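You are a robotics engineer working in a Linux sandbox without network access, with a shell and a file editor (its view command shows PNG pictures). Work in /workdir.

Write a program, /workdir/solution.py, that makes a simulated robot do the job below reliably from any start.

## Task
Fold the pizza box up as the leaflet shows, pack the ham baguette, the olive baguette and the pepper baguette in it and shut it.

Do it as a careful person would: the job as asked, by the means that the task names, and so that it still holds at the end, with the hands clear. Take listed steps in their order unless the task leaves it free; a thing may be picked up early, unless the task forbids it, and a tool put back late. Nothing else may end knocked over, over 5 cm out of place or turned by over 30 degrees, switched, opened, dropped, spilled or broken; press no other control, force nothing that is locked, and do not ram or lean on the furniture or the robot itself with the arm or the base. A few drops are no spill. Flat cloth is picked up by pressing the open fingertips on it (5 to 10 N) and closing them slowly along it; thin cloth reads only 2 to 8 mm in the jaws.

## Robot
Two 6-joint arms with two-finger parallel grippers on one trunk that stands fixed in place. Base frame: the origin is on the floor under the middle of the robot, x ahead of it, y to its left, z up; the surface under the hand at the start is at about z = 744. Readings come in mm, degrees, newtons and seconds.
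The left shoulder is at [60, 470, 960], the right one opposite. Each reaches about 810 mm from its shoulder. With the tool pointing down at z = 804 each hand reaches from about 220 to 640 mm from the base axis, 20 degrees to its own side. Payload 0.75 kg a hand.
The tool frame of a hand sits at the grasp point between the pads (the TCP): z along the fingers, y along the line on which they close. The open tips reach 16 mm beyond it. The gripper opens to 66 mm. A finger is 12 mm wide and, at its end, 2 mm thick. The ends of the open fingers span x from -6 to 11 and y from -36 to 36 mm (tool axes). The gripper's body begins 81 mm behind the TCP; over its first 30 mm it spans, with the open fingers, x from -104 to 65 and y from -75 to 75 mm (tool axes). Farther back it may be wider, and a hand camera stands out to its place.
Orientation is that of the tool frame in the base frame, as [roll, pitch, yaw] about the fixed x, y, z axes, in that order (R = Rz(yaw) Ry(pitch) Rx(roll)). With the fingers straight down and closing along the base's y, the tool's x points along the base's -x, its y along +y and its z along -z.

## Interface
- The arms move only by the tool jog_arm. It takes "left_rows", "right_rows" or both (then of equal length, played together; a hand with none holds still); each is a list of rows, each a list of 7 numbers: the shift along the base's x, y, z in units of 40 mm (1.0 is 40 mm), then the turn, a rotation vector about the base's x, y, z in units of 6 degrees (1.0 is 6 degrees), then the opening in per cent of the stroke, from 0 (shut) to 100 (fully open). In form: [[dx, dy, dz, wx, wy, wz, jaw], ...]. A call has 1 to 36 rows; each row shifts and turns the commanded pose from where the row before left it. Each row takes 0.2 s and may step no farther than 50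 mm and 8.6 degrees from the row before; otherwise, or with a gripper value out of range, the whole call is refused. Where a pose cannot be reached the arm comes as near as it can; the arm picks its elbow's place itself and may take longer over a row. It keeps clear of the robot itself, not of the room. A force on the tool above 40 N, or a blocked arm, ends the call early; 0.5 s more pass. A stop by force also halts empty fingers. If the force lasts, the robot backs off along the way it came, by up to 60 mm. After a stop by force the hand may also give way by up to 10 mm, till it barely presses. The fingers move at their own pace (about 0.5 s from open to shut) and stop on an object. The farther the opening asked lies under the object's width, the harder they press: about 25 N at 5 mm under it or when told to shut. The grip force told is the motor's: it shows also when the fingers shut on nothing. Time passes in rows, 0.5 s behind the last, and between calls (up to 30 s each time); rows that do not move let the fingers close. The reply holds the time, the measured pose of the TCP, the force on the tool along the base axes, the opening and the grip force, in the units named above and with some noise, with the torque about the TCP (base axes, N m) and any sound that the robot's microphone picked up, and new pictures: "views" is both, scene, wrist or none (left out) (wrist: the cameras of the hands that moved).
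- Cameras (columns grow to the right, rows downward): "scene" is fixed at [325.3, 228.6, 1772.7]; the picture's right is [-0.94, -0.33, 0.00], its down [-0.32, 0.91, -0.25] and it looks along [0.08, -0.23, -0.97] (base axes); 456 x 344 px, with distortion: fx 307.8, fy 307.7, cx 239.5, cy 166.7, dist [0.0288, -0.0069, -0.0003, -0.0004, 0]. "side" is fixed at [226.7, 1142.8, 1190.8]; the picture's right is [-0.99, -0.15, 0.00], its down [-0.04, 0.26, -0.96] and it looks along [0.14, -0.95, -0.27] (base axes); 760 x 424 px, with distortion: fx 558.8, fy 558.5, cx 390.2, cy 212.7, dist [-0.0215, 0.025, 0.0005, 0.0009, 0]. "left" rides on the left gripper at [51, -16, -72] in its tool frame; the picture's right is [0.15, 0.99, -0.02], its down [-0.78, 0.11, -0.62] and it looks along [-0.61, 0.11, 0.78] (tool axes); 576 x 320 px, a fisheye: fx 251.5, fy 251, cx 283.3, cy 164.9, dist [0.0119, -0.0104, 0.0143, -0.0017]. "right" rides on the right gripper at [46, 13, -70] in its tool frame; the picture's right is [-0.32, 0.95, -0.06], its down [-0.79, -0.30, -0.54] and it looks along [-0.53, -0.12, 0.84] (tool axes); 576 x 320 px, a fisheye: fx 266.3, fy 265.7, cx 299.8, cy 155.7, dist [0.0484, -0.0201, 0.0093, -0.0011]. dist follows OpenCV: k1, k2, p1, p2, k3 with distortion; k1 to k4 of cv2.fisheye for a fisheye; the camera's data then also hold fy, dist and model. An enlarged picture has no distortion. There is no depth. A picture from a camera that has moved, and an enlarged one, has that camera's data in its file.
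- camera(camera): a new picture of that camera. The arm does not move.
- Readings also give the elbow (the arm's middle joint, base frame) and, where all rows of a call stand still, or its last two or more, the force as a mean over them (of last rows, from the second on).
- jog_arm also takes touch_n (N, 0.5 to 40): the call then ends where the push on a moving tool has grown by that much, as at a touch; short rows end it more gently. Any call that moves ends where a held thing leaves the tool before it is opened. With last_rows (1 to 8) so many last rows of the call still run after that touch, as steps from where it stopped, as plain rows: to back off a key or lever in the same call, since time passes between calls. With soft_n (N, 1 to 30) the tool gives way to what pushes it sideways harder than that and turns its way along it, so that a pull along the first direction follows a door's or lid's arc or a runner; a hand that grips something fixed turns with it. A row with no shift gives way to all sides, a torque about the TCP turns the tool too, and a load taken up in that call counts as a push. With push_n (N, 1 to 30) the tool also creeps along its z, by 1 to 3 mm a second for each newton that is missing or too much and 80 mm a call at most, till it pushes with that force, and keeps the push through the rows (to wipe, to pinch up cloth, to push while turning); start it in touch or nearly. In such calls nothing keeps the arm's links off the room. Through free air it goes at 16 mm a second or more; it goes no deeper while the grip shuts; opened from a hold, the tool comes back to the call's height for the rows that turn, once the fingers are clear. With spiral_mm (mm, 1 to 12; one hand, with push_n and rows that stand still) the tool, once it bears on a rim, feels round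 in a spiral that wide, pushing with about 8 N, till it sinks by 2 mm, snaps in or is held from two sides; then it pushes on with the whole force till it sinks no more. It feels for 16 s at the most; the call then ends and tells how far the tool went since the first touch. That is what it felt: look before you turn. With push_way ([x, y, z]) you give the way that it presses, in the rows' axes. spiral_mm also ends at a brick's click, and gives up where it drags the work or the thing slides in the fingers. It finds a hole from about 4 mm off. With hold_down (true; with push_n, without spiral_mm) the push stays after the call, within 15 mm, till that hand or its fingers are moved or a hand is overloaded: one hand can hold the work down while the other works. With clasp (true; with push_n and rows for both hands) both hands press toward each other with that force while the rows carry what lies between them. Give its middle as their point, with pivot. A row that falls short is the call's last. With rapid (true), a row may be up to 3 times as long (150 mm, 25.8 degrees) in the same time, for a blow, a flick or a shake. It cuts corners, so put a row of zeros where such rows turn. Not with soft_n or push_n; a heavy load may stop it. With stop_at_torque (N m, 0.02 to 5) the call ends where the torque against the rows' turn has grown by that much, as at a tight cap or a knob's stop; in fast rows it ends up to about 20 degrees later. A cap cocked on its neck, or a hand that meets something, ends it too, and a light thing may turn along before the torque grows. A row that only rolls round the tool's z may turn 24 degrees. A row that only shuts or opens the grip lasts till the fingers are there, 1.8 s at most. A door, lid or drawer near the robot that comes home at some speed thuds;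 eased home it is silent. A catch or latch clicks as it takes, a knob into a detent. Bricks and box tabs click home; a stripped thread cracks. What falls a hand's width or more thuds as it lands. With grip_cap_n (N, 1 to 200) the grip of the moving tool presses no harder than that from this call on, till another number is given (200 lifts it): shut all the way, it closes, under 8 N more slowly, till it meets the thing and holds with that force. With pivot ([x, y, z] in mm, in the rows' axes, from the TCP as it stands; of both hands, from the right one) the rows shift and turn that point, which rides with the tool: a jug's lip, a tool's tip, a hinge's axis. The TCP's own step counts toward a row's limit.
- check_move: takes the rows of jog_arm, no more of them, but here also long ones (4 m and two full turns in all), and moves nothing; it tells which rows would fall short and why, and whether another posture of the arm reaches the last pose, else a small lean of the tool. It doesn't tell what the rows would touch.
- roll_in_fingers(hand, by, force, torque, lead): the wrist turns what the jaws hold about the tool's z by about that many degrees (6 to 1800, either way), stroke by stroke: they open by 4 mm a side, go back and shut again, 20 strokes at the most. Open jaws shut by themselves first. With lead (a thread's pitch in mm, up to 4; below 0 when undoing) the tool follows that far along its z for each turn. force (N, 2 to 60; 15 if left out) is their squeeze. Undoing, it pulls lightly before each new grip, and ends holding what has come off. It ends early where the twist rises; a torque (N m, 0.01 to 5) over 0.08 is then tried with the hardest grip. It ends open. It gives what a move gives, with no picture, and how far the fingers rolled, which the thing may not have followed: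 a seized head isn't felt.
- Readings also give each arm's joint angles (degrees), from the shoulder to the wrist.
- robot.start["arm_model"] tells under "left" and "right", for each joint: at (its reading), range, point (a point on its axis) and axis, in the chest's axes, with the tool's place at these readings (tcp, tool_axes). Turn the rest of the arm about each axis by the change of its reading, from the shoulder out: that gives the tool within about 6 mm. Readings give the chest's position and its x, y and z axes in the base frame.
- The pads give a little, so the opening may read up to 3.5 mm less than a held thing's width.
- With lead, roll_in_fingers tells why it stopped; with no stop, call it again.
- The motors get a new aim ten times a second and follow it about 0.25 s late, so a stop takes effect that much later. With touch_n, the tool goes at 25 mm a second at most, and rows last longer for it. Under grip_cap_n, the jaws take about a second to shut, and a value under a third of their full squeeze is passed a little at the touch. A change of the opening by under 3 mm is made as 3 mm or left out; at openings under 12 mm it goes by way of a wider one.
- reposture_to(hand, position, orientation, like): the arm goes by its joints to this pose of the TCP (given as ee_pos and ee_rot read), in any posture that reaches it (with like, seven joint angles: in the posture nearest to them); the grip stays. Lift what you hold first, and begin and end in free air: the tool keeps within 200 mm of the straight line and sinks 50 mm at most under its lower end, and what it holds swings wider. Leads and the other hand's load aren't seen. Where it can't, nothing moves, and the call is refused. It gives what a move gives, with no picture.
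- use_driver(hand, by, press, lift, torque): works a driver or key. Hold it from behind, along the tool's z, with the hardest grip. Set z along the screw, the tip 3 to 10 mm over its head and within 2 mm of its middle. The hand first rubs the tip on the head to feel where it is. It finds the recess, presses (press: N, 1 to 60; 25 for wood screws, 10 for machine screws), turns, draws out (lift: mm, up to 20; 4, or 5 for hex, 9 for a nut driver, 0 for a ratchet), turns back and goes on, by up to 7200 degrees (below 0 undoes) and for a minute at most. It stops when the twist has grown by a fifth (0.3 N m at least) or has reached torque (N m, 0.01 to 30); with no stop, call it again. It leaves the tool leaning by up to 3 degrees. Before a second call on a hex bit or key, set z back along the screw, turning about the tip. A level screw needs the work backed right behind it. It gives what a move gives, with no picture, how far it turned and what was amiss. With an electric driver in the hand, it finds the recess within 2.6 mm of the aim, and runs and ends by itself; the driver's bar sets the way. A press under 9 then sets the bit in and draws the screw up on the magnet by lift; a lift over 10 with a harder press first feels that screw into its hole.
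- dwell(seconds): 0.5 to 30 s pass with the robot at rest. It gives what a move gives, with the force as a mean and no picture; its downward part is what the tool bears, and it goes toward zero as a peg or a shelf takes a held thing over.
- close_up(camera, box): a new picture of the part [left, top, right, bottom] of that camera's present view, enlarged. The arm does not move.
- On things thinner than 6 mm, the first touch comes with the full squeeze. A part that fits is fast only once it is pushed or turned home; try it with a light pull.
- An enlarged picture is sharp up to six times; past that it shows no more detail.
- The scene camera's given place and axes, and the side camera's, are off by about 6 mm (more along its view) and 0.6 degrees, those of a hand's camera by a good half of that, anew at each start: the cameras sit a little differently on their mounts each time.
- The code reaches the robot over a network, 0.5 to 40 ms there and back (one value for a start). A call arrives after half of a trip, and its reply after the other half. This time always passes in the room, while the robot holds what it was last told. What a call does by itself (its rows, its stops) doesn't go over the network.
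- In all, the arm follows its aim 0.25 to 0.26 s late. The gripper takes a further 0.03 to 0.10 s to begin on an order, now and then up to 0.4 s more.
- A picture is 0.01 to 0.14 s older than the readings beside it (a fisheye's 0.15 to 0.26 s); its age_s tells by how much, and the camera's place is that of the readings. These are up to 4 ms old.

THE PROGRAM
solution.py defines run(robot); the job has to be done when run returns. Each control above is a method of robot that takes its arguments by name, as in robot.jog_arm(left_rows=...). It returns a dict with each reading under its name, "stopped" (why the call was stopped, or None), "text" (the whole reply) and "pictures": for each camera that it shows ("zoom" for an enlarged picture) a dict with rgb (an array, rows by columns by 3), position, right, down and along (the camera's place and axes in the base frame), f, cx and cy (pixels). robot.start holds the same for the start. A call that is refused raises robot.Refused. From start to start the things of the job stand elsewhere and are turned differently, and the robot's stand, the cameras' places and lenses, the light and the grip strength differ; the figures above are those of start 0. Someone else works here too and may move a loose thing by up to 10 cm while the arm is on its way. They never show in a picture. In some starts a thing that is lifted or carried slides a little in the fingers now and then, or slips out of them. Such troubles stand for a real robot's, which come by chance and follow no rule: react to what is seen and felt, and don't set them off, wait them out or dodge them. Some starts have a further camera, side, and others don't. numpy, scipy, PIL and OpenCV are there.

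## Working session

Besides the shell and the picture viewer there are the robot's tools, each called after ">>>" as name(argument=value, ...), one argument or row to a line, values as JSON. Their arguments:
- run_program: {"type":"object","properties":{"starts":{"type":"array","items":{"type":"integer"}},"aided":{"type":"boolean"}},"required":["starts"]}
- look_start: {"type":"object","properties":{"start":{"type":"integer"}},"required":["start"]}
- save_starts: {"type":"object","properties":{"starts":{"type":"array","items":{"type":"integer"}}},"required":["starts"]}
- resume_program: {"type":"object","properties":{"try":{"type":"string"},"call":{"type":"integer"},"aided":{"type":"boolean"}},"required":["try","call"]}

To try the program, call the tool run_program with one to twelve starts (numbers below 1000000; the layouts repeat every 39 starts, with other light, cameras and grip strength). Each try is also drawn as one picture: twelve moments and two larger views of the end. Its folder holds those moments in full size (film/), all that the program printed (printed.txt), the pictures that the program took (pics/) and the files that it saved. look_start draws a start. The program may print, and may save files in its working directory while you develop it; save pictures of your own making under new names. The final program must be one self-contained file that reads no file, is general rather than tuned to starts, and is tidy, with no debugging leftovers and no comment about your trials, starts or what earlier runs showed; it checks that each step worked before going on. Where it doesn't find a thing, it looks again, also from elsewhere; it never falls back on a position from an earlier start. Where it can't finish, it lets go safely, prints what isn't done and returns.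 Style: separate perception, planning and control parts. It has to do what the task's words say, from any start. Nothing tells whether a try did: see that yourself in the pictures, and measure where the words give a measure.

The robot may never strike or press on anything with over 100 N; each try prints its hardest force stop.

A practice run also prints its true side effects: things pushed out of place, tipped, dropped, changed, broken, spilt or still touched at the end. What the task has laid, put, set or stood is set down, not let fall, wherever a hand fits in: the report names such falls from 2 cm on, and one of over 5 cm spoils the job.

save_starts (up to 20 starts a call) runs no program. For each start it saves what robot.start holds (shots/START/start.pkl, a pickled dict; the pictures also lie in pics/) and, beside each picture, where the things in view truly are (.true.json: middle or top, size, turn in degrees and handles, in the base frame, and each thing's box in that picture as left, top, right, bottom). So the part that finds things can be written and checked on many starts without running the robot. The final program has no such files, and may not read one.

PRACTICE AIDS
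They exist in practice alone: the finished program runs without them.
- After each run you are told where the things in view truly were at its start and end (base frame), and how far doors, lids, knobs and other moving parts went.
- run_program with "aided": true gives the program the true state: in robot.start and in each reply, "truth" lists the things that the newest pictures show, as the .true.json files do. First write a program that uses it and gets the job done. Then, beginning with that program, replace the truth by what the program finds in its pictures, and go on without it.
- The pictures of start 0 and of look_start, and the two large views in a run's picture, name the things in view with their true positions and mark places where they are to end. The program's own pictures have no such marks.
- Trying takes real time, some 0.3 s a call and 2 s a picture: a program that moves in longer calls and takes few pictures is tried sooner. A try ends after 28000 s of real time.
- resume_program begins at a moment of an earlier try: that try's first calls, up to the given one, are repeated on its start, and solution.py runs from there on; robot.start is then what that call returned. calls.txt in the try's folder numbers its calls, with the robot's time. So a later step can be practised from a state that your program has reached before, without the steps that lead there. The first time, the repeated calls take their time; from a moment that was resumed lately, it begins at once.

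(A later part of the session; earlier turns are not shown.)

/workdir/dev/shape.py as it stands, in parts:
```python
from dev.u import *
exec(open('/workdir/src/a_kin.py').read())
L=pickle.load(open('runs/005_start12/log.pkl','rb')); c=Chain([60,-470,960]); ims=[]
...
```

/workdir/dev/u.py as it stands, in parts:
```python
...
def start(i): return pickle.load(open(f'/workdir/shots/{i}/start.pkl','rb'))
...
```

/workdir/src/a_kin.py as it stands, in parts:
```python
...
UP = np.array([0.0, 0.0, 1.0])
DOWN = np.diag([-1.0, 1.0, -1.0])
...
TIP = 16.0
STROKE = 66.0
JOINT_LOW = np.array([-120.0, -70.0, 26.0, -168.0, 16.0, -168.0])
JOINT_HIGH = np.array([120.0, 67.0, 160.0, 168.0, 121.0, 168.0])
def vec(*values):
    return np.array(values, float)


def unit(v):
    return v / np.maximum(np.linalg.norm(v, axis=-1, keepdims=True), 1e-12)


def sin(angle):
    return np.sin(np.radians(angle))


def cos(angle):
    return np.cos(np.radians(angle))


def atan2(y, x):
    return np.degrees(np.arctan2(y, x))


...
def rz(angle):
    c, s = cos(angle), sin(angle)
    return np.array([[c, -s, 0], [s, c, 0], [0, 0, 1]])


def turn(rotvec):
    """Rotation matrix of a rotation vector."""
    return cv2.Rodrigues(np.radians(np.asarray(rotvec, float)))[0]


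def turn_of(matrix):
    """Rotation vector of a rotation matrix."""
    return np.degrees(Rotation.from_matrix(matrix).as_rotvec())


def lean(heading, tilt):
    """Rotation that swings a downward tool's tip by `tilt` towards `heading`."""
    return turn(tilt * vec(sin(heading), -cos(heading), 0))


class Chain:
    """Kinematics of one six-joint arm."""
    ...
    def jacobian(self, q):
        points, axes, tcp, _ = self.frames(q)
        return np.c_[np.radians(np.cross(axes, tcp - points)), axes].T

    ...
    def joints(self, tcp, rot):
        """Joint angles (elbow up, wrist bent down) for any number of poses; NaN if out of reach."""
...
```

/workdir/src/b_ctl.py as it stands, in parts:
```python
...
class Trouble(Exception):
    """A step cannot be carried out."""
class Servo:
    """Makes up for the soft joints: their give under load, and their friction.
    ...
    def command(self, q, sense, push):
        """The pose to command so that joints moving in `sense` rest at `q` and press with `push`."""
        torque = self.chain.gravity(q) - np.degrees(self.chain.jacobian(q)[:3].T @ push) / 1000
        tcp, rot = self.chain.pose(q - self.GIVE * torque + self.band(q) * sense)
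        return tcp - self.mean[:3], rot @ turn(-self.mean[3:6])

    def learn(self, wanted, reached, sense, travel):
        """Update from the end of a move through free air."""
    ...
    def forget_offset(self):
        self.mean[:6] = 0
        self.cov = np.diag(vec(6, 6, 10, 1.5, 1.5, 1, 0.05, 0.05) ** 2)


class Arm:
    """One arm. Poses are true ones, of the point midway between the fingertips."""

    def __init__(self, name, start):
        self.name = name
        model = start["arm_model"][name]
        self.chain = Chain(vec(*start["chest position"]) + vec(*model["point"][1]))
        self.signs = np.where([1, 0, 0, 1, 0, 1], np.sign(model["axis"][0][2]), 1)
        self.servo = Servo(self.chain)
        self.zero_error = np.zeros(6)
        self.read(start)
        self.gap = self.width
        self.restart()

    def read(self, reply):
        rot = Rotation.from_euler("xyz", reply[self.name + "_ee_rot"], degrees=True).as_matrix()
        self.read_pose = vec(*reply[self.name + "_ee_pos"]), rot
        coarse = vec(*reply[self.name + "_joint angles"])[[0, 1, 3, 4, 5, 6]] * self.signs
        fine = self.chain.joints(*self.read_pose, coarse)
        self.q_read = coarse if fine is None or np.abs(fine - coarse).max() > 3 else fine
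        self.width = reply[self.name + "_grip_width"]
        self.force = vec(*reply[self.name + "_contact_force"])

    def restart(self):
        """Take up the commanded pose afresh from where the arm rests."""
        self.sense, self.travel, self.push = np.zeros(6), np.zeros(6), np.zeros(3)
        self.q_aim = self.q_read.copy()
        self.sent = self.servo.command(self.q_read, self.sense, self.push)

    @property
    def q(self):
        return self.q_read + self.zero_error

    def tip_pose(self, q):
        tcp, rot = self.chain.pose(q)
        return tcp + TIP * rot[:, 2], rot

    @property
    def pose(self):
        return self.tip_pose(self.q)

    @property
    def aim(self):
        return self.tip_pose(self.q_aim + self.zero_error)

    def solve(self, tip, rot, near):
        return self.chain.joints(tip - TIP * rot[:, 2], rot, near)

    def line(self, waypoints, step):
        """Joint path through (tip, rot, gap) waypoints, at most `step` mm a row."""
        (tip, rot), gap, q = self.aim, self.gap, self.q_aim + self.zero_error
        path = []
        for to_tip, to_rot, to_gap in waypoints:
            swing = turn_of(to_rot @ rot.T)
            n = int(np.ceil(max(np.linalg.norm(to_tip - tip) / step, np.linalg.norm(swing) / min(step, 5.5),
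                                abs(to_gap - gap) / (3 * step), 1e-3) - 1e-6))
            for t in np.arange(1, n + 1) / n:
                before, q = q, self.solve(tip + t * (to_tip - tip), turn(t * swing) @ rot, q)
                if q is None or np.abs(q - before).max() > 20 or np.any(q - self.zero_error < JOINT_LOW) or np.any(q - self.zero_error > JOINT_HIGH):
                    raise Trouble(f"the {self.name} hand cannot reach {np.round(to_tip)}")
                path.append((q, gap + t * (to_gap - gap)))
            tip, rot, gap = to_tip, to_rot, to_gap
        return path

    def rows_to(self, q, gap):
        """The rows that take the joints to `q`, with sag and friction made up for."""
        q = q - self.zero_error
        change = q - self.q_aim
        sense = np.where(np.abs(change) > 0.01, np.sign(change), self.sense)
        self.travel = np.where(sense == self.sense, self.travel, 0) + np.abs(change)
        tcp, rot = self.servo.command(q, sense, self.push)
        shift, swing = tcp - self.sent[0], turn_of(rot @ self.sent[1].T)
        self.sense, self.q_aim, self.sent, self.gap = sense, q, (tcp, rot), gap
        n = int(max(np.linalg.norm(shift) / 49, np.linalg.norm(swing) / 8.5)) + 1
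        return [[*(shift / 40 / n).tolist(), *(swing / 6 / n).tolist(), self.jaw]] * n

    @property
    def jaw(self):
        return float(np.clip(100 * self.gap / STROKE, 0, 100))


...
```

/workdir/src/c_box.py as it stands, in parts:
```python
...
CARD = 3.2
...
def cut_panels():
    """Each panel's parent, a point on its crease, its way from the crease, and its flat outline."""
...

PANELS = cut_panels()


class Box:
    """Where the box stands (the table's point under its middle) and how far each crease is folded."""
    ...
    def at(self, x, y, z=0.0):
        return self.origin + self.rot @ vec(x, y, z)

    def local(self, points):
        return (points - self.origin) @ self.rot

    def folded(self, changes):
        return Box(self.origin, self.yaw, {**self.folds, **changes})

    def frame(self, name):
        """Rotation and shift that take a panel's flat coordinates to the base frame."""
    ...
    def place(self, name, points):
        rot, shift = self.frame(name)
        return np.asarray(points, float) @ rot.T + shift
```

```bash
cd /workdir && git mv 2>/dev/null; mv src/c_box.py src/b_box.py; mv src/b_ctl.py src/f_ctl.py && python3 - <<'E'
s=open('src/a_kin.py').read()
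s+='''
    def tip_pose(self, q):
        tcp, rot = self.pose(q)
        return tcp + TIP * rot[:, 2], rot

    def solve(self, tip, rot):
        return self.joints(tip - TIP * rot[..., 2], rot)


# The hand's rail, motor, bracket and camera, as blocks in tool axes from between the fingertips.
HAND_PARTS = np.array([[[-30, -75, -121], [30, 75, -97]], [[-33, -33, -250], [33, 33, -121]],
                       [[-104, -22, -158], [-30, 22, -108]], [[30, -28, -115], [66, 28, -78]]], float)


def finger_size(depth):
    """Half the width, and the thickness, of a finger so far behind its tip."""
    return np.minimum(6 + 0.35 * depth, 27), np.minimum(2 + 0.43 * depth, 26)


def finger_points(gap, depths):
    return np.array([(sx * finger_size(d)[0], sy * (gap / 2 + finger_size(d)[1]), -d)
                     for d in depths for sx in (-1, 1) for sy in (-1, 1)])


BODY_POINTS = np.array([corner for part in HAND_PARTS for corner in product(*part.T)]
                       + [(x, y, -97) for x in (-30, 30) for y in (-40, 0, 40)]
                       + [(x, y, -185) for x in (-33, 33) for y in (-33, 33)] + [(0, -75, -97), (0, 75, -97)])
SHUT_HAND, OPEN_HAND = (np.r_[finger_points(gap, (0, 15, 32, 57)), BODY_POINTS] for gap in (0, STROKE))


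def hand_points(tips, rots, gaps):
    """Points on the hand's surface, for each of several poses."""
    shapes = SHUT_HAND + (OPEN_HAND - SHUT_HAND) * (gaps / STROKE)[:, None, None]
    return tips[:, None] + shapes @ rots.transpose(0, 2, 1)


def hand_distance(points, tips, rots, gaps, spared=0.0):
    """Distance of points from the hand in each of several poses; the `spared` end of the fingers is left out."""
    x, y, z = np.moveaxis((points - tips[:, None]) @ rots, -1, 0)
    width, thickness = finger_size(np.maximum(-z, 0))
    beyond = np.abs(y) - gaps[:, None] / 2
    distance = np.maximum.reduce([np.abs(x) - width, -beyond, beyond - thickness, z + spared, -97 - z])
    for low, high in HAND_PARTS:
        faces = [np.maximum(a - v, v - b) for v, a, b in zip((x, y, z), low, high)]
        distance = np.minimum(distance, np.maximum.reduce(faces))
    return distance
'''
open('src/a_kin.py','w').write(s)
s=open('src/b_box.py').read()
s=s.replace('''PANELS = cut_panels()
''','''def outline_points(outline, step):
    """Points along a closed outline, and the outward normal at each."""
    points, normals = [], []
    for a, b in zip(outline, np.roll(outline, -1, 0)):
        count = int(np.ceil(np.linalg.norm(b - a) / step))
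        points += [a + (b - a) * (i + 0.5) / count for i in range(count)]
        normals += [np.cross(unit(b - a), UP)] * count
    return np.array(points), np.array(normals)


PANELS = cut_panels()
SURFACES = {name: np.concatenate([outline, outline_points(outline, 10)[0],
                                  outline_points((outline + outline.mean(0)) / 2, 30)[0]])
            for name, (_, _, _, outline) in PANELS.items()}
''')
s+='''
    def crease(self, name):
        """A crease's middle and its axes: out to the unfolded panel, along the crease, and to the inside."""
        parent, crease, way, _ = PANELS[name]
        return self.place(parent, crease), self.frame(parent)[0] @ np.c_[way, np.cross(UP, way), UP]

    def surface(self):
        return np.concatenate([self.place(name, points) for name, points in SURFACES.items()])

    def at_origin(self):
        return Box(np.zeros(3), 0, self.folds)


class Block:
    """A convex obstacle, as planes with outward normals."""

    def __init__(self, normals, points):
        self.normals = unit(np.array(normals, float))
        self.offsets = (self.normals * points).sum(1)

    def distance(self, points):
        return (points @ self.normals.T - self.offsets).max(-1)


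def upright_block(centre, yaw, size, slanted=False):
    """A block standing on `centre`; a slanted one slopes down to its own -y edge."""
    normals = np.r_[np.eye(3), -np.eye(3)[:2]]
    points = normals * size * vec(0.5, 0.5, 1)
    if slanted:
        normals[4] = 0, -size[2], size[1]
    return Block(normals @ rz(yaw).T, centre + points @ rz(yaw).T)


PLATFORM = Block([(1, 0, 0), UP], [vec(172, 0, 0), 838 * UP])
'''
open('src/b_box.py','w').write(s)
E
cat > src/d_stroke.py <<'E'


# ======================================================================================
# Planning: strokes, each in many variants, in the frame of the box
# ======================================================================================


@dataclass
class Key:
    """A pose of the hand, the folds expected there, the push to give, and mm a row on the way to it."""
    tip: np.ndarray
    rot: np.ndarray
    gap: float
    folds: dict = field(default_factory=dict)
    push: np.ndarray = field(default_factory=lambda: np.zeros(3))
    step: float = 8.0
    mark: str = ""


@dataclass
class Stroke:
    """Keys to go through, the panels that the fingers may touch, and the hardest push with its place."""
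    keys: list
    touches: tuple
    cost: float = 0.0
    load: tuple = (np.zeros(3), np.zeros(3))

    def poses(self):
        return tuple(np.array([getattr(key, name) for key in self.keys]) for name in ("tip", "rot", "gap"))


def both_ways_round(strokes):
    return strokes + [replace(s, keys=[replace(key, rot=key.rot @ rz(180)) for key in s.keys]) for s in strokes]


def hold_strokes(heading):
    """Open fingertips on the base, the hand leaning back from about `heading`."""
    rots = [rz(h) @ DOWN for h in range(0, 180, 45)]
    rots += [lean(heading + h, tilt) @ rz(heading + h) @ DOWN for h in (-45, -15, 15, 45) for tilt in (15, 28, 42)]
    return both_ways_round([Stroke([Key(vec(x, y, CARD), rot, STROKE)], ("base",))
                            for x, y, rot in product((-50, -25, 0, 25, 50), (-66, -33, 0, 33, 66), rots)])


class Hook:
    """The inner face of the outer finger at a panel's edge; places are taken from a crease on the table."""

    def __init__(self, box, panel, along, way):
        middle, self.axes = box.crease(panel)
        self.origin, self.panel, self.way = middle + along * self.axes[:, 1], panel, way

    def key(self, out, up, slope, roll, skew=0.0, gap=STROKE, push=(0, 0), **more):
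        rot = self.axes @ rz(self.way * skew) @ lean(180, slope) @ lean(90, self.way * roll) @ rz(-90) @ DOWN
        tip = self.origin + self.axes @ vec(out, 0, up) + rot @ vec(6 * self.way, -gap / 2, 0)
        return Key(tip, rot, gap, push=self.axes @ vec(-push[0], 0, push[1]), **more)

    def catch(self, length, slope, push):
        """One corner of the tip presses on the edge and lifts it as the hand rolls; the other slips under."""
        table, press = -CARD / 2, (push, -2)
        return [self.key(length + 9, 40, slope, 0, 15),
                self.key(length + 8, 7, slope, 0, 15),
                self.key(length + 8, table, slope, 0, 15, push=(0, -5), step=3, mark="touch"),
                self.key(length + 1.5, table, slope, 0, 15, push=(push, -4), step=2),
                self.key(length - 0.5, table, slope, 24, 15, push=press, step=3),
                self.key(length - 2.5, table, slope, 35, 7, push=press, step=3),
                self.key(length - 3.5, table, slope, 35, -2, push=press, step=3, mark="caught")]

    def under_edge(self, length, angle, depth, slope, roll, **more):
        """The edge, `length` from the crease and raised by `angle`, lies `depth` up the finger."""
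        face = min(slope + 5, 90 - angle)
        out = length * cos(angle) + CARD / 2 * sin(angle) - depth * sin(face)
        up = length * sin(angle) - CARD / 2 * cos(angle) - depth * cos(face)
        return self.key(out, up, slope, roll, folds={self.panel: angle}, **more)

    def load(self, length, newtons):
        return self.origin + length * self.axes[:, 0], -newtons * self.axes[:, 0]


def lifted(key, height, shift=0.0, **more):
    return replace(key, tip=key.tip + height * UP + shift, **{"push": np.zeros(3), "step": 12.0, "mark": "", **more})


def side_strokes(box, side):
    """Catch a side wall and bend it well past upright, so that it springs back to standing."""
    strokes = []
    for along, way, slope in product((-70, -35, 0, 35, 70), (1, -1), (24, 19, 14)):
        hook = Hook(box, side, along, way)
        keys = hook.catch(48, slope, 13)
        for angle, depth, roll, gap, push in ((16, 13, 35, 66, (12, 2)), (30, 16, 35, 66, (10, 5)),
                                              (50, 16, 28, 66, (6, 3)), (75, 15, 20, 50, (4, 1)),
                                              (100, 14, 20, 26, (4, 0)), (120, 14, 20, 26, (4, -2)),
                                              (138, 14, 20, 26, (4, -4))):
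            keys.append(hook.under_edge(48, angle, depth, slope, roll, gap=gap, push=push, step=3 + angle / 40))
        keys[-1].mark = "crease"
        keys += [hook.under_edge(48, angle, 12, slope, 20, gap=26) for angle in (110, 80)]
        keys.append(lifted(keys[-1], 40, 8 * hook.axes[:, 0]))
        strokes.append(Stroke(keys, (side,), ((24 - slope) / 7) ** 2, hook.load(48, 10)))
    return both_ways_round(strokes)


def poke(spot, normal, rot, depth, **more):
    """The shut fingers, over their last `depth`, lie against a panel's outer face at `spot`."""
    corners = (finger_points(0, (0, depth)) + vec(0, 0, depth / 2)) @ rot.T
    return Key(spot + depth / 2 * rot[:, 2] - (CARD / 2 + (corners @ normal).max()) * normal, rot, 0.0, **more)


def ear_strokes(box, ear):
    """Sweep an ear in with the shut fingers, well past square."""
    _, crease, way, _ = PANELS[ear]
    spot = crease + 33 * way + vec(11 * np.sign(crease[0]), 0, 0)
    angles = [*np.linspace(box.folds[ear], 138, 7), 105, 70]
    states = [box.folded({ear: angle}) for angle in angles]
    faces = [(state.place(ear, spot), state.frame(ear)[0][:, 2]) for state in states]
    strokes = []
    for (heading, tilt), spin in product([(0, 0), *product(range(0, 360, 45), (14, 28))], (0, 60, 120)):
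        rot = lean(heading, tilt) @ rz(spin) @ DOWN
        keys = [poke(place, normal, rot, 21, folds={ear: angle}) for angle, (place, normal) in zip(angles, faces)]
        keys[-3].mark = "crease"
        keys[0] = lifted(keys[0], 0, -9 * faces[0][1])
        keys = [lifted(keys[0], 45), *keys, lifted(keys[-1], 50, -6 * faces[-1][1])]
        strokes.append(Stroke(keys, (ear,), (tilt / 45) ** 2, (faces[1][0], 2.5 * faces[1][1])))
    return both_ways_round(strokes)


def front_strokes(box):
    """Raise the front wall, roll rim and inner wall over the ears, and squeeze the tabs home."""
    strokes = []
    for along, way, slope, roll in product((-15, 15), (1, -1), (22, 14), (0, 15, 28)):
        hook = Hook(box, "front", along, way)
        keys = hook.catch(100, slope, 10)
        keys += [hook.under_edge(100, angle, 16, slope, np.interp(angle, (20, 90), (35, roll)), push=push, step=step)
                 for angle, push, step in ((10, (7, 1), 3), (25, (5, 2), 5), (45, (3, 2), 8), (68, (2, 1), 8),
                                           (90, (2, 0), 8))]

        def on_inner(rim, inner, lever):
            folds = {"front": 90, "rim": rim, "inner": inner}
            spot = box.folded(folds).place("inner", PANELS["inner"][1] + vec(0, lever, -CARD / 2))
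            return *((spot - hook.origin) @ hook.axes)[::2], folds

        for rim, gap in ((25, 66), (50, 50), (72, 20), (90, 0)):
            out, up, folds = on_inner(rim, 0, 32)
            keys.append(hook.key(out, up, slope * (1 - rim / 120), roll, gap=gap, folds=folds, step=5,
                                 push=(6 * cos(rim), -6 * sin(rim)), mark="rim"))
        for inner in (0, 25, 45, 65, 90):
            out, up, folds = on_inner(90, inner, 32)
            tilt = -10 * (1 - inner / 90)
            gap = (CARD / 2 + 6 * max(1 - inner / 45, 0) - out) / cos(tilt)
            keys.append(hook.key(out + gap * cos(tilt), up - gap * sin(tilt), tilt, roll, gap=gap, folds=folds,
                                 step=4, push=(0, -7 * cos(inner)), mark="inner"))
        keys.append(replace(keys[-1], gap=0.0, mark="squeeze"))
        keys.append(replace(keys[-1], gap=30.0, mark="open"))
        keys.append(lifted(keys[-1], 70))
        touches = ("front", "rim", "inner", "far front ear", "near front ear")
        strokes.append(Stroke(keys, touches, (roll / 40) ** 2 + (22 - slope) / 16, hook.load(100, 8)))
    return both_ways_round(strokes)


def back_strokes(box):
    """Catch the lid's flap and swing back wall and lid up, far enough to start the lid's crease."""
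    strokes = []
    for along, way, slope in product((-35, 0, 35), (1, -1), (22, 14)):
        hook = Hook(box, "back", along, way)
        keys = hook.catch(269, slope, 7)
        keys += [hook.under_edge(267, angle, depth, max(slope, min(3 * angle, 38)), roll, push=(push, 0), step=step)
                 for angle, depth, roll, push, step in ((4, 18, 35, 3, 4), (14, 26, 20, 1, 10), (30, 28, 0, 0, 16),
                                                        (45, 30, 0, 0, 20), (60, 36, 0, 0, 20), (75, 48, 0, 0, 20),
                                                        (90, 60, 0, 0, 16))]
        for back, lid in ((90, 18), (90, 36), (75, 24), (58, 18), (42, 16)):
            folds = {"back": back, "lid": lid}
            spot = box.folded(folds).place("lid", PANELS["lid"][1] + vec(0, -160, -CARD / 2))
            keys.append(hook.key(*((spot - hook.origin) @ hook.axes)[::2], 50, 0, folds=folds, step=14))
        keys[-4].mark = "crease"
        keys.append(lifted(keys[-1], 10, 70 * hook.axes[:, 0]))
        strokes.append(Stroke(keys, ("lid", "flap"), (22 - slope) / 16, hook.load(269, 5)))
    return both_ways_round(strokes)
E
cat > src/e_plan.py <<'E'


# ======================================================================================
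# Planning: the choice of hands, strokes, the box's place, and routes through the air
# ======================================================================================


def penalty(margin, comfortable):
    """Nothing for a comfortable margin, rising to 3 as it shrinks, and endless where there is none."""
    return np.where(margin >= 0, 3 * np.clip(1 - margin / comfortable, 0, 1) ** 2, np.inf)


def posture_cost(q):
    """Cost of joint paths (..., keys, 6) that come near the joints' limits or the wrist's dead point."""
    margins = np.minimum(q - JOINT_LOW, JOINT_HIGH - q).min(-2)
    jump = np.abs(np.diff(q, axis=-2)).max((-1, -2), initial=0)
    return penalty(margins, vec(5, 7, 5, 20, 14, 10)).sum(-1) + penalty(75 - jump, 30)


def spared_points(touches):
    return np.concatenate([np.full(len(points), 97.0 * (name in touches)) for name, points in SURFACES.items()])


@dataclass
class Room:
    """What stands round the box, and the outline of the table as far as it is known."""
    blocks: list
    table: np.ndarray

    def clearance(self, points):
        return np.minimum.reduce([block.distance(points) for block in self.blocks])

    def inset(self, point):
        return cv2.pointPolygonTest(self.table.astype(np.float32), (float(point[0]), float(point[1])), True)


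@dataclass
class Plan:
    cost: float
    box: Box
    worker: str
    stroke: Stroke
    holder: str
    hold: Stroke


class Planner:
    """Picks among the variants of a stroke, for the box where it stands or where it could be slid to."""

    def __init__(self, chains, room, box, places=None):
        self.chains, self.room, self.box = chains, room, box
        self.places = places or [box]
        self.rots = np.array([place.rot for place in self.places])
        self.origins = np.array([place.origin for place in self.places])
        self.surfaces = {}

    def surface(self, folds):
        tag = tuple(folds.items())
        if tag not in self.surfaces:
            self.surfaces[tag] = self.box.at_origin().folded(folds).surface()
        return self.surfaces[tag]

    def everywhere(self, points, which=slice(None)):
        return self.origins[which, None] + points @ self.rots[which].transpose(0, 2, 1)

    def cost(self, hand, stroke, surfaces=None):
        """Cost of a stroke for one hand, at each place."""
        tips, rots, gaps = stroke.poses()
        cost = posture_cost(self.chains[hand].solve(self.everywhere(tips), self.rots[:, None] @ rots))
        good = np.isfinite(cost)
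        if not good.any():
            return cost
        points = hand_points(tips, rots, gaps)
        if surfaces is None:
            surfaces = np.array([self.surface(key.folds) for key in stroke.keys])
        card = hand_distance(surfaces, tips, rots, gaps, spared_points(stroke.touches))
        card = np.where(surfaces[..., 2] > CARD, card, np.inf).min()
        cost += stroke.cost + penalty(card - 3, 10) + penalty(points[:, 8:, 2].min() - 4, 6)
        if np.isfinite(cost).any():
            cost[good] += penalty(self.room.clearance(self.everywhere(points.reshape(-1, 3), good)).min(1) - 5, 14)
        return cost

    def place_cost(self, states):
        """Cost of sliding the box to each place, and of its raised panels coming near other things there."""
        shift = np.linalg.norm(self.origins - self.box.origin, axis=1)
        swing = np.abs([place.yaw - self.box.yaw for place in self.places])
        raised = self.everywhere(states[states[:, 2] > 3 * CARD][::5])
        return (shift + swing > 1) + shift / 150 + swing / 50 + penalty(self.room.clearance(raised).min(1), 12)

    def with_holder(self, strokes):
        """The best stroke for one hand together with a hold on the base for the other."""
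        states = np.unique(np.concatenate([self.surface(key.folds) for key in strokes[0].keys]).round(), axis=0)
        place_cost, best = self.place_cost(states), None
        every_state = np.array([self.surface(key.folds) for key in strokes[0].keys[::2]])
        for worker, holder in (HANDS, HANDS[::-1]):
            works = sorted(((self.cost(worker, s) + place_cost, s) for s in strokes), key=lambda w: w[0].min())
            if works[0][0].min() >= (best.cost if best else np.inf):
                continue
            towards = -self.box.local(self.chains[holder].shoulder)
            holds = [(self.cost(holder, h, every_state), h) for h in hold_strokes(atan2(towards[1], towards[0]))]
            holds = [(cost, h) for cost, h in holds if np.isfinite(cost).any()]
            if not holds:
                continue
            hold_costs = np.array([cost for cost, _ in holds])
            held = tuple(np.concatenate(part) for part in zip(*(h.poses() for _, h in holds)))
            for cost, stroke in works[:40]:
                if cost.min() >= (best.cost if best else np.inf):
                    break
                twist = np.cross(stroke.load[0] - held[0], stroke.load[1])[:, 2]
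                pair = penalty(hands_apart(stroke.poses(), held) - 6, 22) + (twist / 350) ** 2
                total = cost + hold_costs + pair[:, None]
                h, p = np.unravel_index(total.argmin(), total.shape)
                if total[h, p] < (best.cost if best else np.inf):
                    best = Plan(total[h, p], self.places[p], worker, stroke, holder, holds[h][1])
        return best


def hands_apart(moving, standing):
    """For each standing pose of one hand, its least distance from the other hand in all its moving poses."""
    one = hand_distance(hand_points(*standing).reshape(-1, 3), *moving).min(0).reshape(len(standing[0]), -1)
    return np.minimum(one.min(1), hand_distance(hand_points(*moving).reshape(-1, 3), *standing).min(1))


def places_within_sliding(box, room):
    """Places that the box can be slid to without leaving the table or meeting other things."""
    shape = box.at_origin().surface()[::3]
    least = [min(8.0, block.distance(box.origin + shape @ box.rot.T).min()) for block in room.blocks]
    shifts = np.array(list(product(range(-144, 145, 12), range(-75, 226, 25), [0])), float)
    shifts = shifts[[room.inset(box.origin + shift) > min(45, room.inset(box.origin) - 1) for shift in shifts]]
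    places = []
    for swing in range(-42, 64, 7):
        free = np.ones(len(shifts), bool)
        for part in (1, 0.66, 0.33):
            points = box.origin + part * shifts[free, None] + shape @ rz(box.yaw + part * swing).T
            free[free] = np.all([b.distance(points).min(1) >= d - 0.1 for b, d in zip(room.blocks, least)], axis=0)
        if abs(box.yaw + swing) < max(45, abs(box.yaw) + 1):
            places += [Box(box.origin + shift, box.yaw + swing, box.folds) for shift in shifts[free]]
    return places


def in_base_frame(keys, box):
    return [replace(key, tip=box.at(*key.tip), rot=box.rot @ key.rot, push=box.rot @ key.push) for key in keys]


class Route:
    """An arm's way through the air, row by row, by straight lines in its joints."""

    def __init__(self, chain, corners, gaps):
        self.joints = [corners[0]]
        for a, b in zip(corners, corners[1:]):
            rates = np.array([chain.jacobian(a + t * (b - a)) @ (b - a) for t in (0, 0.5, 1)]).reshape(3, 2, 3)
            rows = int(max((np.linalg.norm(rates, axis=2) / (42, 7.6)).max(), np.abs(b - a).max() / 11)) + 1
            self.joints += list(np.linspace(a, b, rows + 1)[1:])
        frames = [chain.frames(q) for q in self.joints]
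        self.gaps = np.linspace(*gaps, len(frames))
        self.rots = np.array([frame[3] for frame in frames])
        self.tips = np.array([frame[2] for frame in frames]) + TIP * self.rots[:, :, 2]
        self.forearm = np.array([np.linspace(frame[0][2], frame[0][3], 8) for frame in frames])
        self.points = hand_points(self.tips, self.rots, self.gaps)

    def distance(self, points, rows=slice(None)):
        """Least distance of points (the same for all rows, or a set for each) from hand and forearm."""
        hand = hand_distance(points, self.tips[rows], self.rots[rows], self.gaps[rows]).min(1)
        forearm = np.linalg.norm(points[..., None, ::2, :] - self.forearm[rows, :, None], axis=-1).min((1, 2)) - 35
        return np.minimum(hand, forearm)


def crowding(clearances, wanted):
    """Cost of a way that comes nearer to something than `wanted`, and nearer than its own ends do."""
    rows = np.arange(len(clearances))
    allowed = np.minimum(wanted, np.minimum(clearances[0] + 2 * rows, clearances[-1] + 2 * rows[::-1]))
    return 2 * (allowed - clearances).max() + 200 * np.any(clearances < np.minimum(allowed, 4) - 1)


def parked(hand):
    return vec(-12 if hand == "left" else 12, -8, 105, 0, 70, 0)


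def plan_routes(chains, room, box, starts, goals):
    """Rows of (joints, gap) that take the hands from their starts to their goals, each a (joints, gap)."""
    card, options = box.surface(), []
    card = card[card[:, 2] > box.origin[2] + CARD] if max(box.folds.values()) > 10 else card[::8]
    for hand in HANDS:
        (a, from_gap), (b, to_gap) = starts[hand], goals.get(hand, starts[hand])
        rise, back = vec(0, -1, 0, 0, 0, 0), vec(0, -1, 1, 0, 0, 0)
        detours = [[]] + [[a + up * rise + near * back, b + up * rise + near * back]
                          for up, near in ((5, 0), (12, 0), (24, 0), (40, 0), (10, 15), (20, 30))]
        detours += [[a + up * rise, parked(hand), b + up * rise] for up in (10, 30)]
        routes = [Route(chains[hand], [a, *detour, b], (from_gap, to_gap))
                  for detour in (detours if hand in goals else [[]])]
        costs = [crowding(np.minimum.reduce([r.distance(card), room.clearance(r.points).min(1),
                                             r.points[..., 2].min(1) - box.origin[2]]), 25) for r in routes]
        options.append(sorted(zip(costs, routes), key=lambda option: option[0] + len(option[1].joints)))
    best = np.inf, None
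    for (cost_a, a), (cost_b, b) in product(*options):
        for waits in ((0, 0), (0, len(a.joints) // 2), (len(b.joints) // 2, 0), (0, len(a.joints)), (len(b.joints), 0)):
            length = max(waits[0] + len(a.joints), waits[1] + len(b.joints))
            if cost_a + cost_b + length >= best[0]:
                continue
            i, j = (np.clip(np.arange(length) - wait, 0, len(r.joints) - 1) for wait, r in zip(waits, (a, b)))
            apart = np.minimum(a.distance(b.points[j], i), b.distance(a.points[i], j))
            cost = cost_a + cost_b + length + crowding(apart, 30)
            if cost < best[0]:
                best = cost, {hand: [(r.joints[k], r.gaps[k]) for k in rows[1:]]
                              for hand, r, rows in zip(HANDS, (a, b), (i, j)) if hand in goals}
    return best
E
python3 - <<'E'
s=open('/workdir/src/f_ctl.py').read()
i=s.index("class Arm:")
s=s[:i]+'''class Arm:
    """One arm. Poses are true ones, of the point midway between the fingertips."""

    def __init__(self, name, start):
        self.name = name
        model = start["arm_model"][name]
        self.chain = Chain(vec(*start["chest position"]) + vec(*model["point"][1]))
        self.signs = np.where([1, 0, 0, 1, 0, 1], np.sign(model["axis"][0][2]), 1)
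        self.servo = Servo(self.chain)
        self.zero_error = np.zeros(6)
        self.read(start)
        self.gap = self.width
        self.restart()

    def read(self, reply):
        rot = Rotation.from_euler("xyz", reply[self.name + "_ee_rot"], degrees=True).as_matrix()
        self.read_pose = vec(*reply[self.name + "_ee_pos"]), rot
        coarse = vec(*reply[self.name + "_joint angles"])[[0, 1, 3, 4, 5, 6]] * self.signs
        fine = self.chain.joints(*self.read_pose)
        self.q_read = fine if np.abs(fine - coarse).max() < 3 else coarse
        self.width = reply[self.name + "_grip_width"]
        self.force = vec(*reply[self.name + "_contact_force"])

    def restart(self):
        """Take up the commanded pose afresh from where the arm rests."""
        self.sense, self.travel, self.push = np.zeros(6), np.zeros(6), np.zeros(3)
        self.q_aim = self.q_read.copy()
        self.sent = self.servo.command(self.q_read, self.sense, self.push)

    @property
    def q(self):
        return self.q_read + self.zero_error

    @property
    def pose(self):
        return self.chain.tip_pose(self.q)

    @property
    def aim(self):
        return Key(*self.chain.tip_pose(self.q_aim + self.zero_error), self.gap, push=self.push)

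    def line(self, keys):
        """Rows of (joints, gap, push) on straight lines through keys."""
        last, q, path = self.aim, self.q_aim + self.zero_error, []
        for key in keys:
            swing = turn_of(key.rot @ last.rot.T)
            n = int(max(np.linalg.norm(key.tip - last.tip) / key.step, np.linalg.norm(swing) / min(key.step, 6.5),
                        abs(key.gap - last.gap) / (3 * key.step)) + 0.8) or 1
            for t in np.arange(1, n + 1) / n:
                before, q = q, self.chain.solve(last.tip + t * (key.tip - last.tip), turn(t * swing) @ last.rot)
                if not np.abs(q - before).max() < 25:
                    raise Trouble(f"the {self.name} hand cannot reach {np.round(key.tip)}")
                path.append((q, last.gap + t * (key.gap - last.gap), last.push + t * (key.push - last.push)))
            last = key
        return path

    def rows_to(self, q, gap, push):
        """The rows that take the joints to `q`, with sag and friction made up for."""
        q = q - self.zero_error
        change = q - self.q_aim
        sense = np.where(np.abs(change) > 0.01, np.sign(change), self.sense)
        self.travel = np.where(sense == self.sense, self.travel, 0) + np.abs(change)
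        tcp, rot = self.servo.command(q, sense, push)
        shift, swing = tcp - self.sent[0], turn_of(rot @ self.sent[1].T)
        self.sense, self.q_aim, self.sent, self.gap, self.push = sense, q, (tcp, rot), gap, push
        n = int(max(np.linalg.norm(shift) / 49, np.linalg.norm(swing) / 8.5)) + 1
        return [[*(shift / 40 / n).tolist(), *(swing / 6 / n).tolist(), self.jaw]] * n

    @property
    def jaw(self):
        return float(np.clip(100 * self.gap / STROKE, 0, 100))


class Rig:
    """The robot's two arms."""

    def __init__(self, robot):
        self.robot = robot
        self.arms = {name: Arm(name, robot.start) for name in HANDS}
        self.chains = {name: arm.chain for name, arm in self.arms.items()}

    def call(self, control, **arguments):
        reply = getattr(self.robot, control)(**arguments)
        if "left_ee_pos" in reply:
            for arm in self.arms.values():
                arm.read(reply)
        return reply

    def play(self, paths, free=False, **options):
        """Run paths ({arm: [(joints, gap, push), ...]}) together."""
        length = max(len(path) for path in paths.values())
        rows = {arm: [] for arm in paths}
        for i in range(length):
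            for arm, path in paths.items():
                rows[arm] += arm.rows_to(*path[min(i, len(path) - 1)])
            count = max(len(r) for r in rows.values())
            for arm in paths:
                rows[arm] += [[0.0] * 6 + [arm.jaw]] * (count - len(rows[arm]))
            if count > 32 or i == length - 1:
                reply = self.call("jog_arm", **{arm.name + "_rows": r for arm, r in rows.items()}, **options)
                if reply["stopped"] or "out of reach" in reply["text"]:
                    for arm in paths:
                        arm.servo.forget_offset()
                        arm.restart()
                    raise Trouble(f"a move was stopped: {reply['stopped'] or 'out of reach'}")
                rows = {arm: [] for arm in paths}
        for arm in paths:
            if free:
                arm.servo.learn(arm.q_aim, arm.q_read, arm.sense, arm.travel)
            arm.travel = np.zeros(6)

    def follow(self, arm, keys, holder=None, **options):
        """Go through keys; a holder braces against the level part of their push."""
        paths = {arm: arm.line(keys)}
        if holder:
            q, down = holder.q_aim + holder.zero_error, holder.push[2]
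            paths[holder] = [(q, holder.gap, vec(*-push[:2], down)) for _, _, push in paths[arm]]
        self.play(paths, **options)

    def travel(self, room, box, goals):
        """Take hands through the air to their goals: a key, or joint angles."""
        starts = {hand: (arm.q_aim + arm.zero_error, arm.gap) for hand, arm in self.arms.items()}
        goals = {hand: (self.chains[hand].solve(goal.tip, goal.rot), goal.gap) if isinstance(goal, Key)
                 else (goal, STROKE) for hand, goal in goals.items()}
        if not all(np.isfinite(q).all() for q, _ in goals.values()):
            raise Trouble("a hand cannot reach where it is needed")
        cost, routes = plan_routes(self.chains, room, box, starts, goals)
        if cost > 200:
            raise Trouble("there is no free way for the hands")
        self.play({self.arms[hand]: [(q, gap, np.zeros(3)) for q, gap in rows] for hand, rows in routes.items()},
                  free=True)

    def press(self, arm, key, newtons):
        """Set the hand down at a key, then bear straight down from where it rests."""
        self.follow(arm, [lifted(key, 8), replace(key, push=-6 * UP, step=4)])
        arm.q_aim, arm.sense = arm.q_read.copy(), vec(0, 1, 0, 0, 0, 0)
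        self.play({arm: [(arm.q, arm.gap, -newtons * UP)]})
'''
open('/workdir/src/f_ctl.py','w').write(s)
E
python3 - <<'E'
import json
for i in (10,34):
  for c in('scene','side','left','right'):
    for t in json.load(open(f'/workdir/shots/{i}/pics/000_{c}.true.json'))['things']:
        if t['name']=='leaflet': print(i,c,t)
E
grep -rh leaflet runs/*/printed.txt | head -3; python3 - <<'E'
import pickle,glob
for f in sorted(glob.glob('/workdir/runs/*/log.pkl')):
    for e in pickle.load(open(f,'rb')):
        l=[t for t in (e or {}).get('truth',[]) if t['name']=='leaflet'] if isinstance(e,dict) else []
        if l: print(f,l[0]); break
E
```

```text
10 scene {'name': 'leaflet', 'centre': [627.0, -237.0, 876.0], 'size': [420.0, 193.0, 265.0], 'yaw': -95.0, 'tilt': 0, 'foot_top_z': [743.0, 1009.0], 'box': [118, -7, 276, 123]}
10 side {'name': 'leaflet', 'centre': [627.0, -237.0, 876.0], 'size': [420.0, 193.0, 265.0], 'yaw': -95.0, 'tilt': 0, 'foot_top_z': [743.0, 1009.0], 'box': [454, 77, 661, 287]}
10 left {'name': 'leaflet', 'centre': [627.0, -237.0, 876.0], 'size': [420.0, 193.0, 265.0], 'yaw': -95.0, 'tilt': 0, 'foot_top_z': [743.0, 1009.0], 'box': [-32, 126, 205, 356]}
10 right {'name': 'leaflet', 'centre': [627.0, -237.0, 876.0], 'size': [420.0, 193.0, 265.0], 'yaw': -95.0, 'tilt': 0, 'foot_top_z': [743.0, 1009.0], 'box': [151, 113, 491, 357]}
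34 scene {'name': 'leaflet', 'centre': [571.0, -124.0, 882.0], 'size': [420.0, 193.0, 265.0], 'yaw': -95.0, 'tilt': 0, 'foot_top_z': [749.0, 1015.0], 'box': [26, 122, 184, 272]}
34 side {'name': 'leaflet', 'centre': [571.0, -124.0, 882.0], 'size': [420.0, 193.0, 265.0], 'yaw': -95.0, 'tilt': 0, 'foot_top_z': [749.0, 1015.0], 'box': [445, 113, 670, 318]}
34 left {'name': 'leaflet', 'centre': [571.0, -124.0, 882.0], 'size': [420.0, 193.0, 265.0], 'yaw': -95.0, 'tilt': 0, 'foot_top_z': [749.0, 1015.0], 'box': [-32, -13, 66, 150]}
34 right {'name': 'leaflet', 'centre': [571.0, -124.0, 882.0], 'size': [420.0, 193.0, 265.0], 'yaw': -95.0, 'tilt': 0, 'foot_top_z': [749.0, 1015.0], 'box': [122, 129, 507, 365]}
/workdir/runs/004_start12/log.pkl {'name': 'leaflet', 'centre': [703.0, -77.0, 864.0], 'size': [420.0, 193.0, 265.0], 'yaw': -78.0, 'tilt': 0, 'foot_top_z': [731.0, 996.0]}
/workdir/runs/007_start12/log.pkl {'name': 'leaflet', 'centre': [703.0, -77.0, 864.0], 'size': [420.0, 193.0, 265.0], 'yaw': -78.0, 'tilt': 0, 'foot_top_z': [731.0, 996.0]}
/workdir/runs/008_start12/log.pkl {'name': 'leaflet', 'centre': [703.0, -77.0, 864.0], 'size': [420.0, 193.0, 265.0], 'yaw': -78.0, 'tilt': 0, 'foot_top_z': [731.0, 996.0]}
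/workdir/runs/009_start12/log.pkl {'name': 'leaflet', 'centre': [703.0, -77.0, 864.0], 'size': [420.0, 193.0, 265.0], 'yaw': -78.0, 'tilt': 0, 'foot_top_z': [731.0, 996.0]}
/workdir/runs/014_start12/log.pkl {'name': 'leaflet', 'centre': [703.0, -77.0, 864.0], 'size': [420.0, 193.0, 265.0], 'yaw': -78.0, 'tilt': 0, 'foot_top_z': [731.0, 996.0]}
/workdir/runs/017_start12/log.pkl {'name': 'leaflet', 'centre': [703.0, -77.0, 864.0], 'size': [420.0, 193.0, 265.0], 'yaw': -78.0, 'tilt': 0, 'foot_top_z': [731.0, 996.0]}
/workdir/runs/018_start12/log.pkl {'name': 'leaflet', 'centre': [703.0, -77.0, 864.0], 'size': [420.0, 193.0, 265.0], 'yaw': -78.0, 'tilt': 0, 'foot_top_z': [731.0, 996.0]}
```

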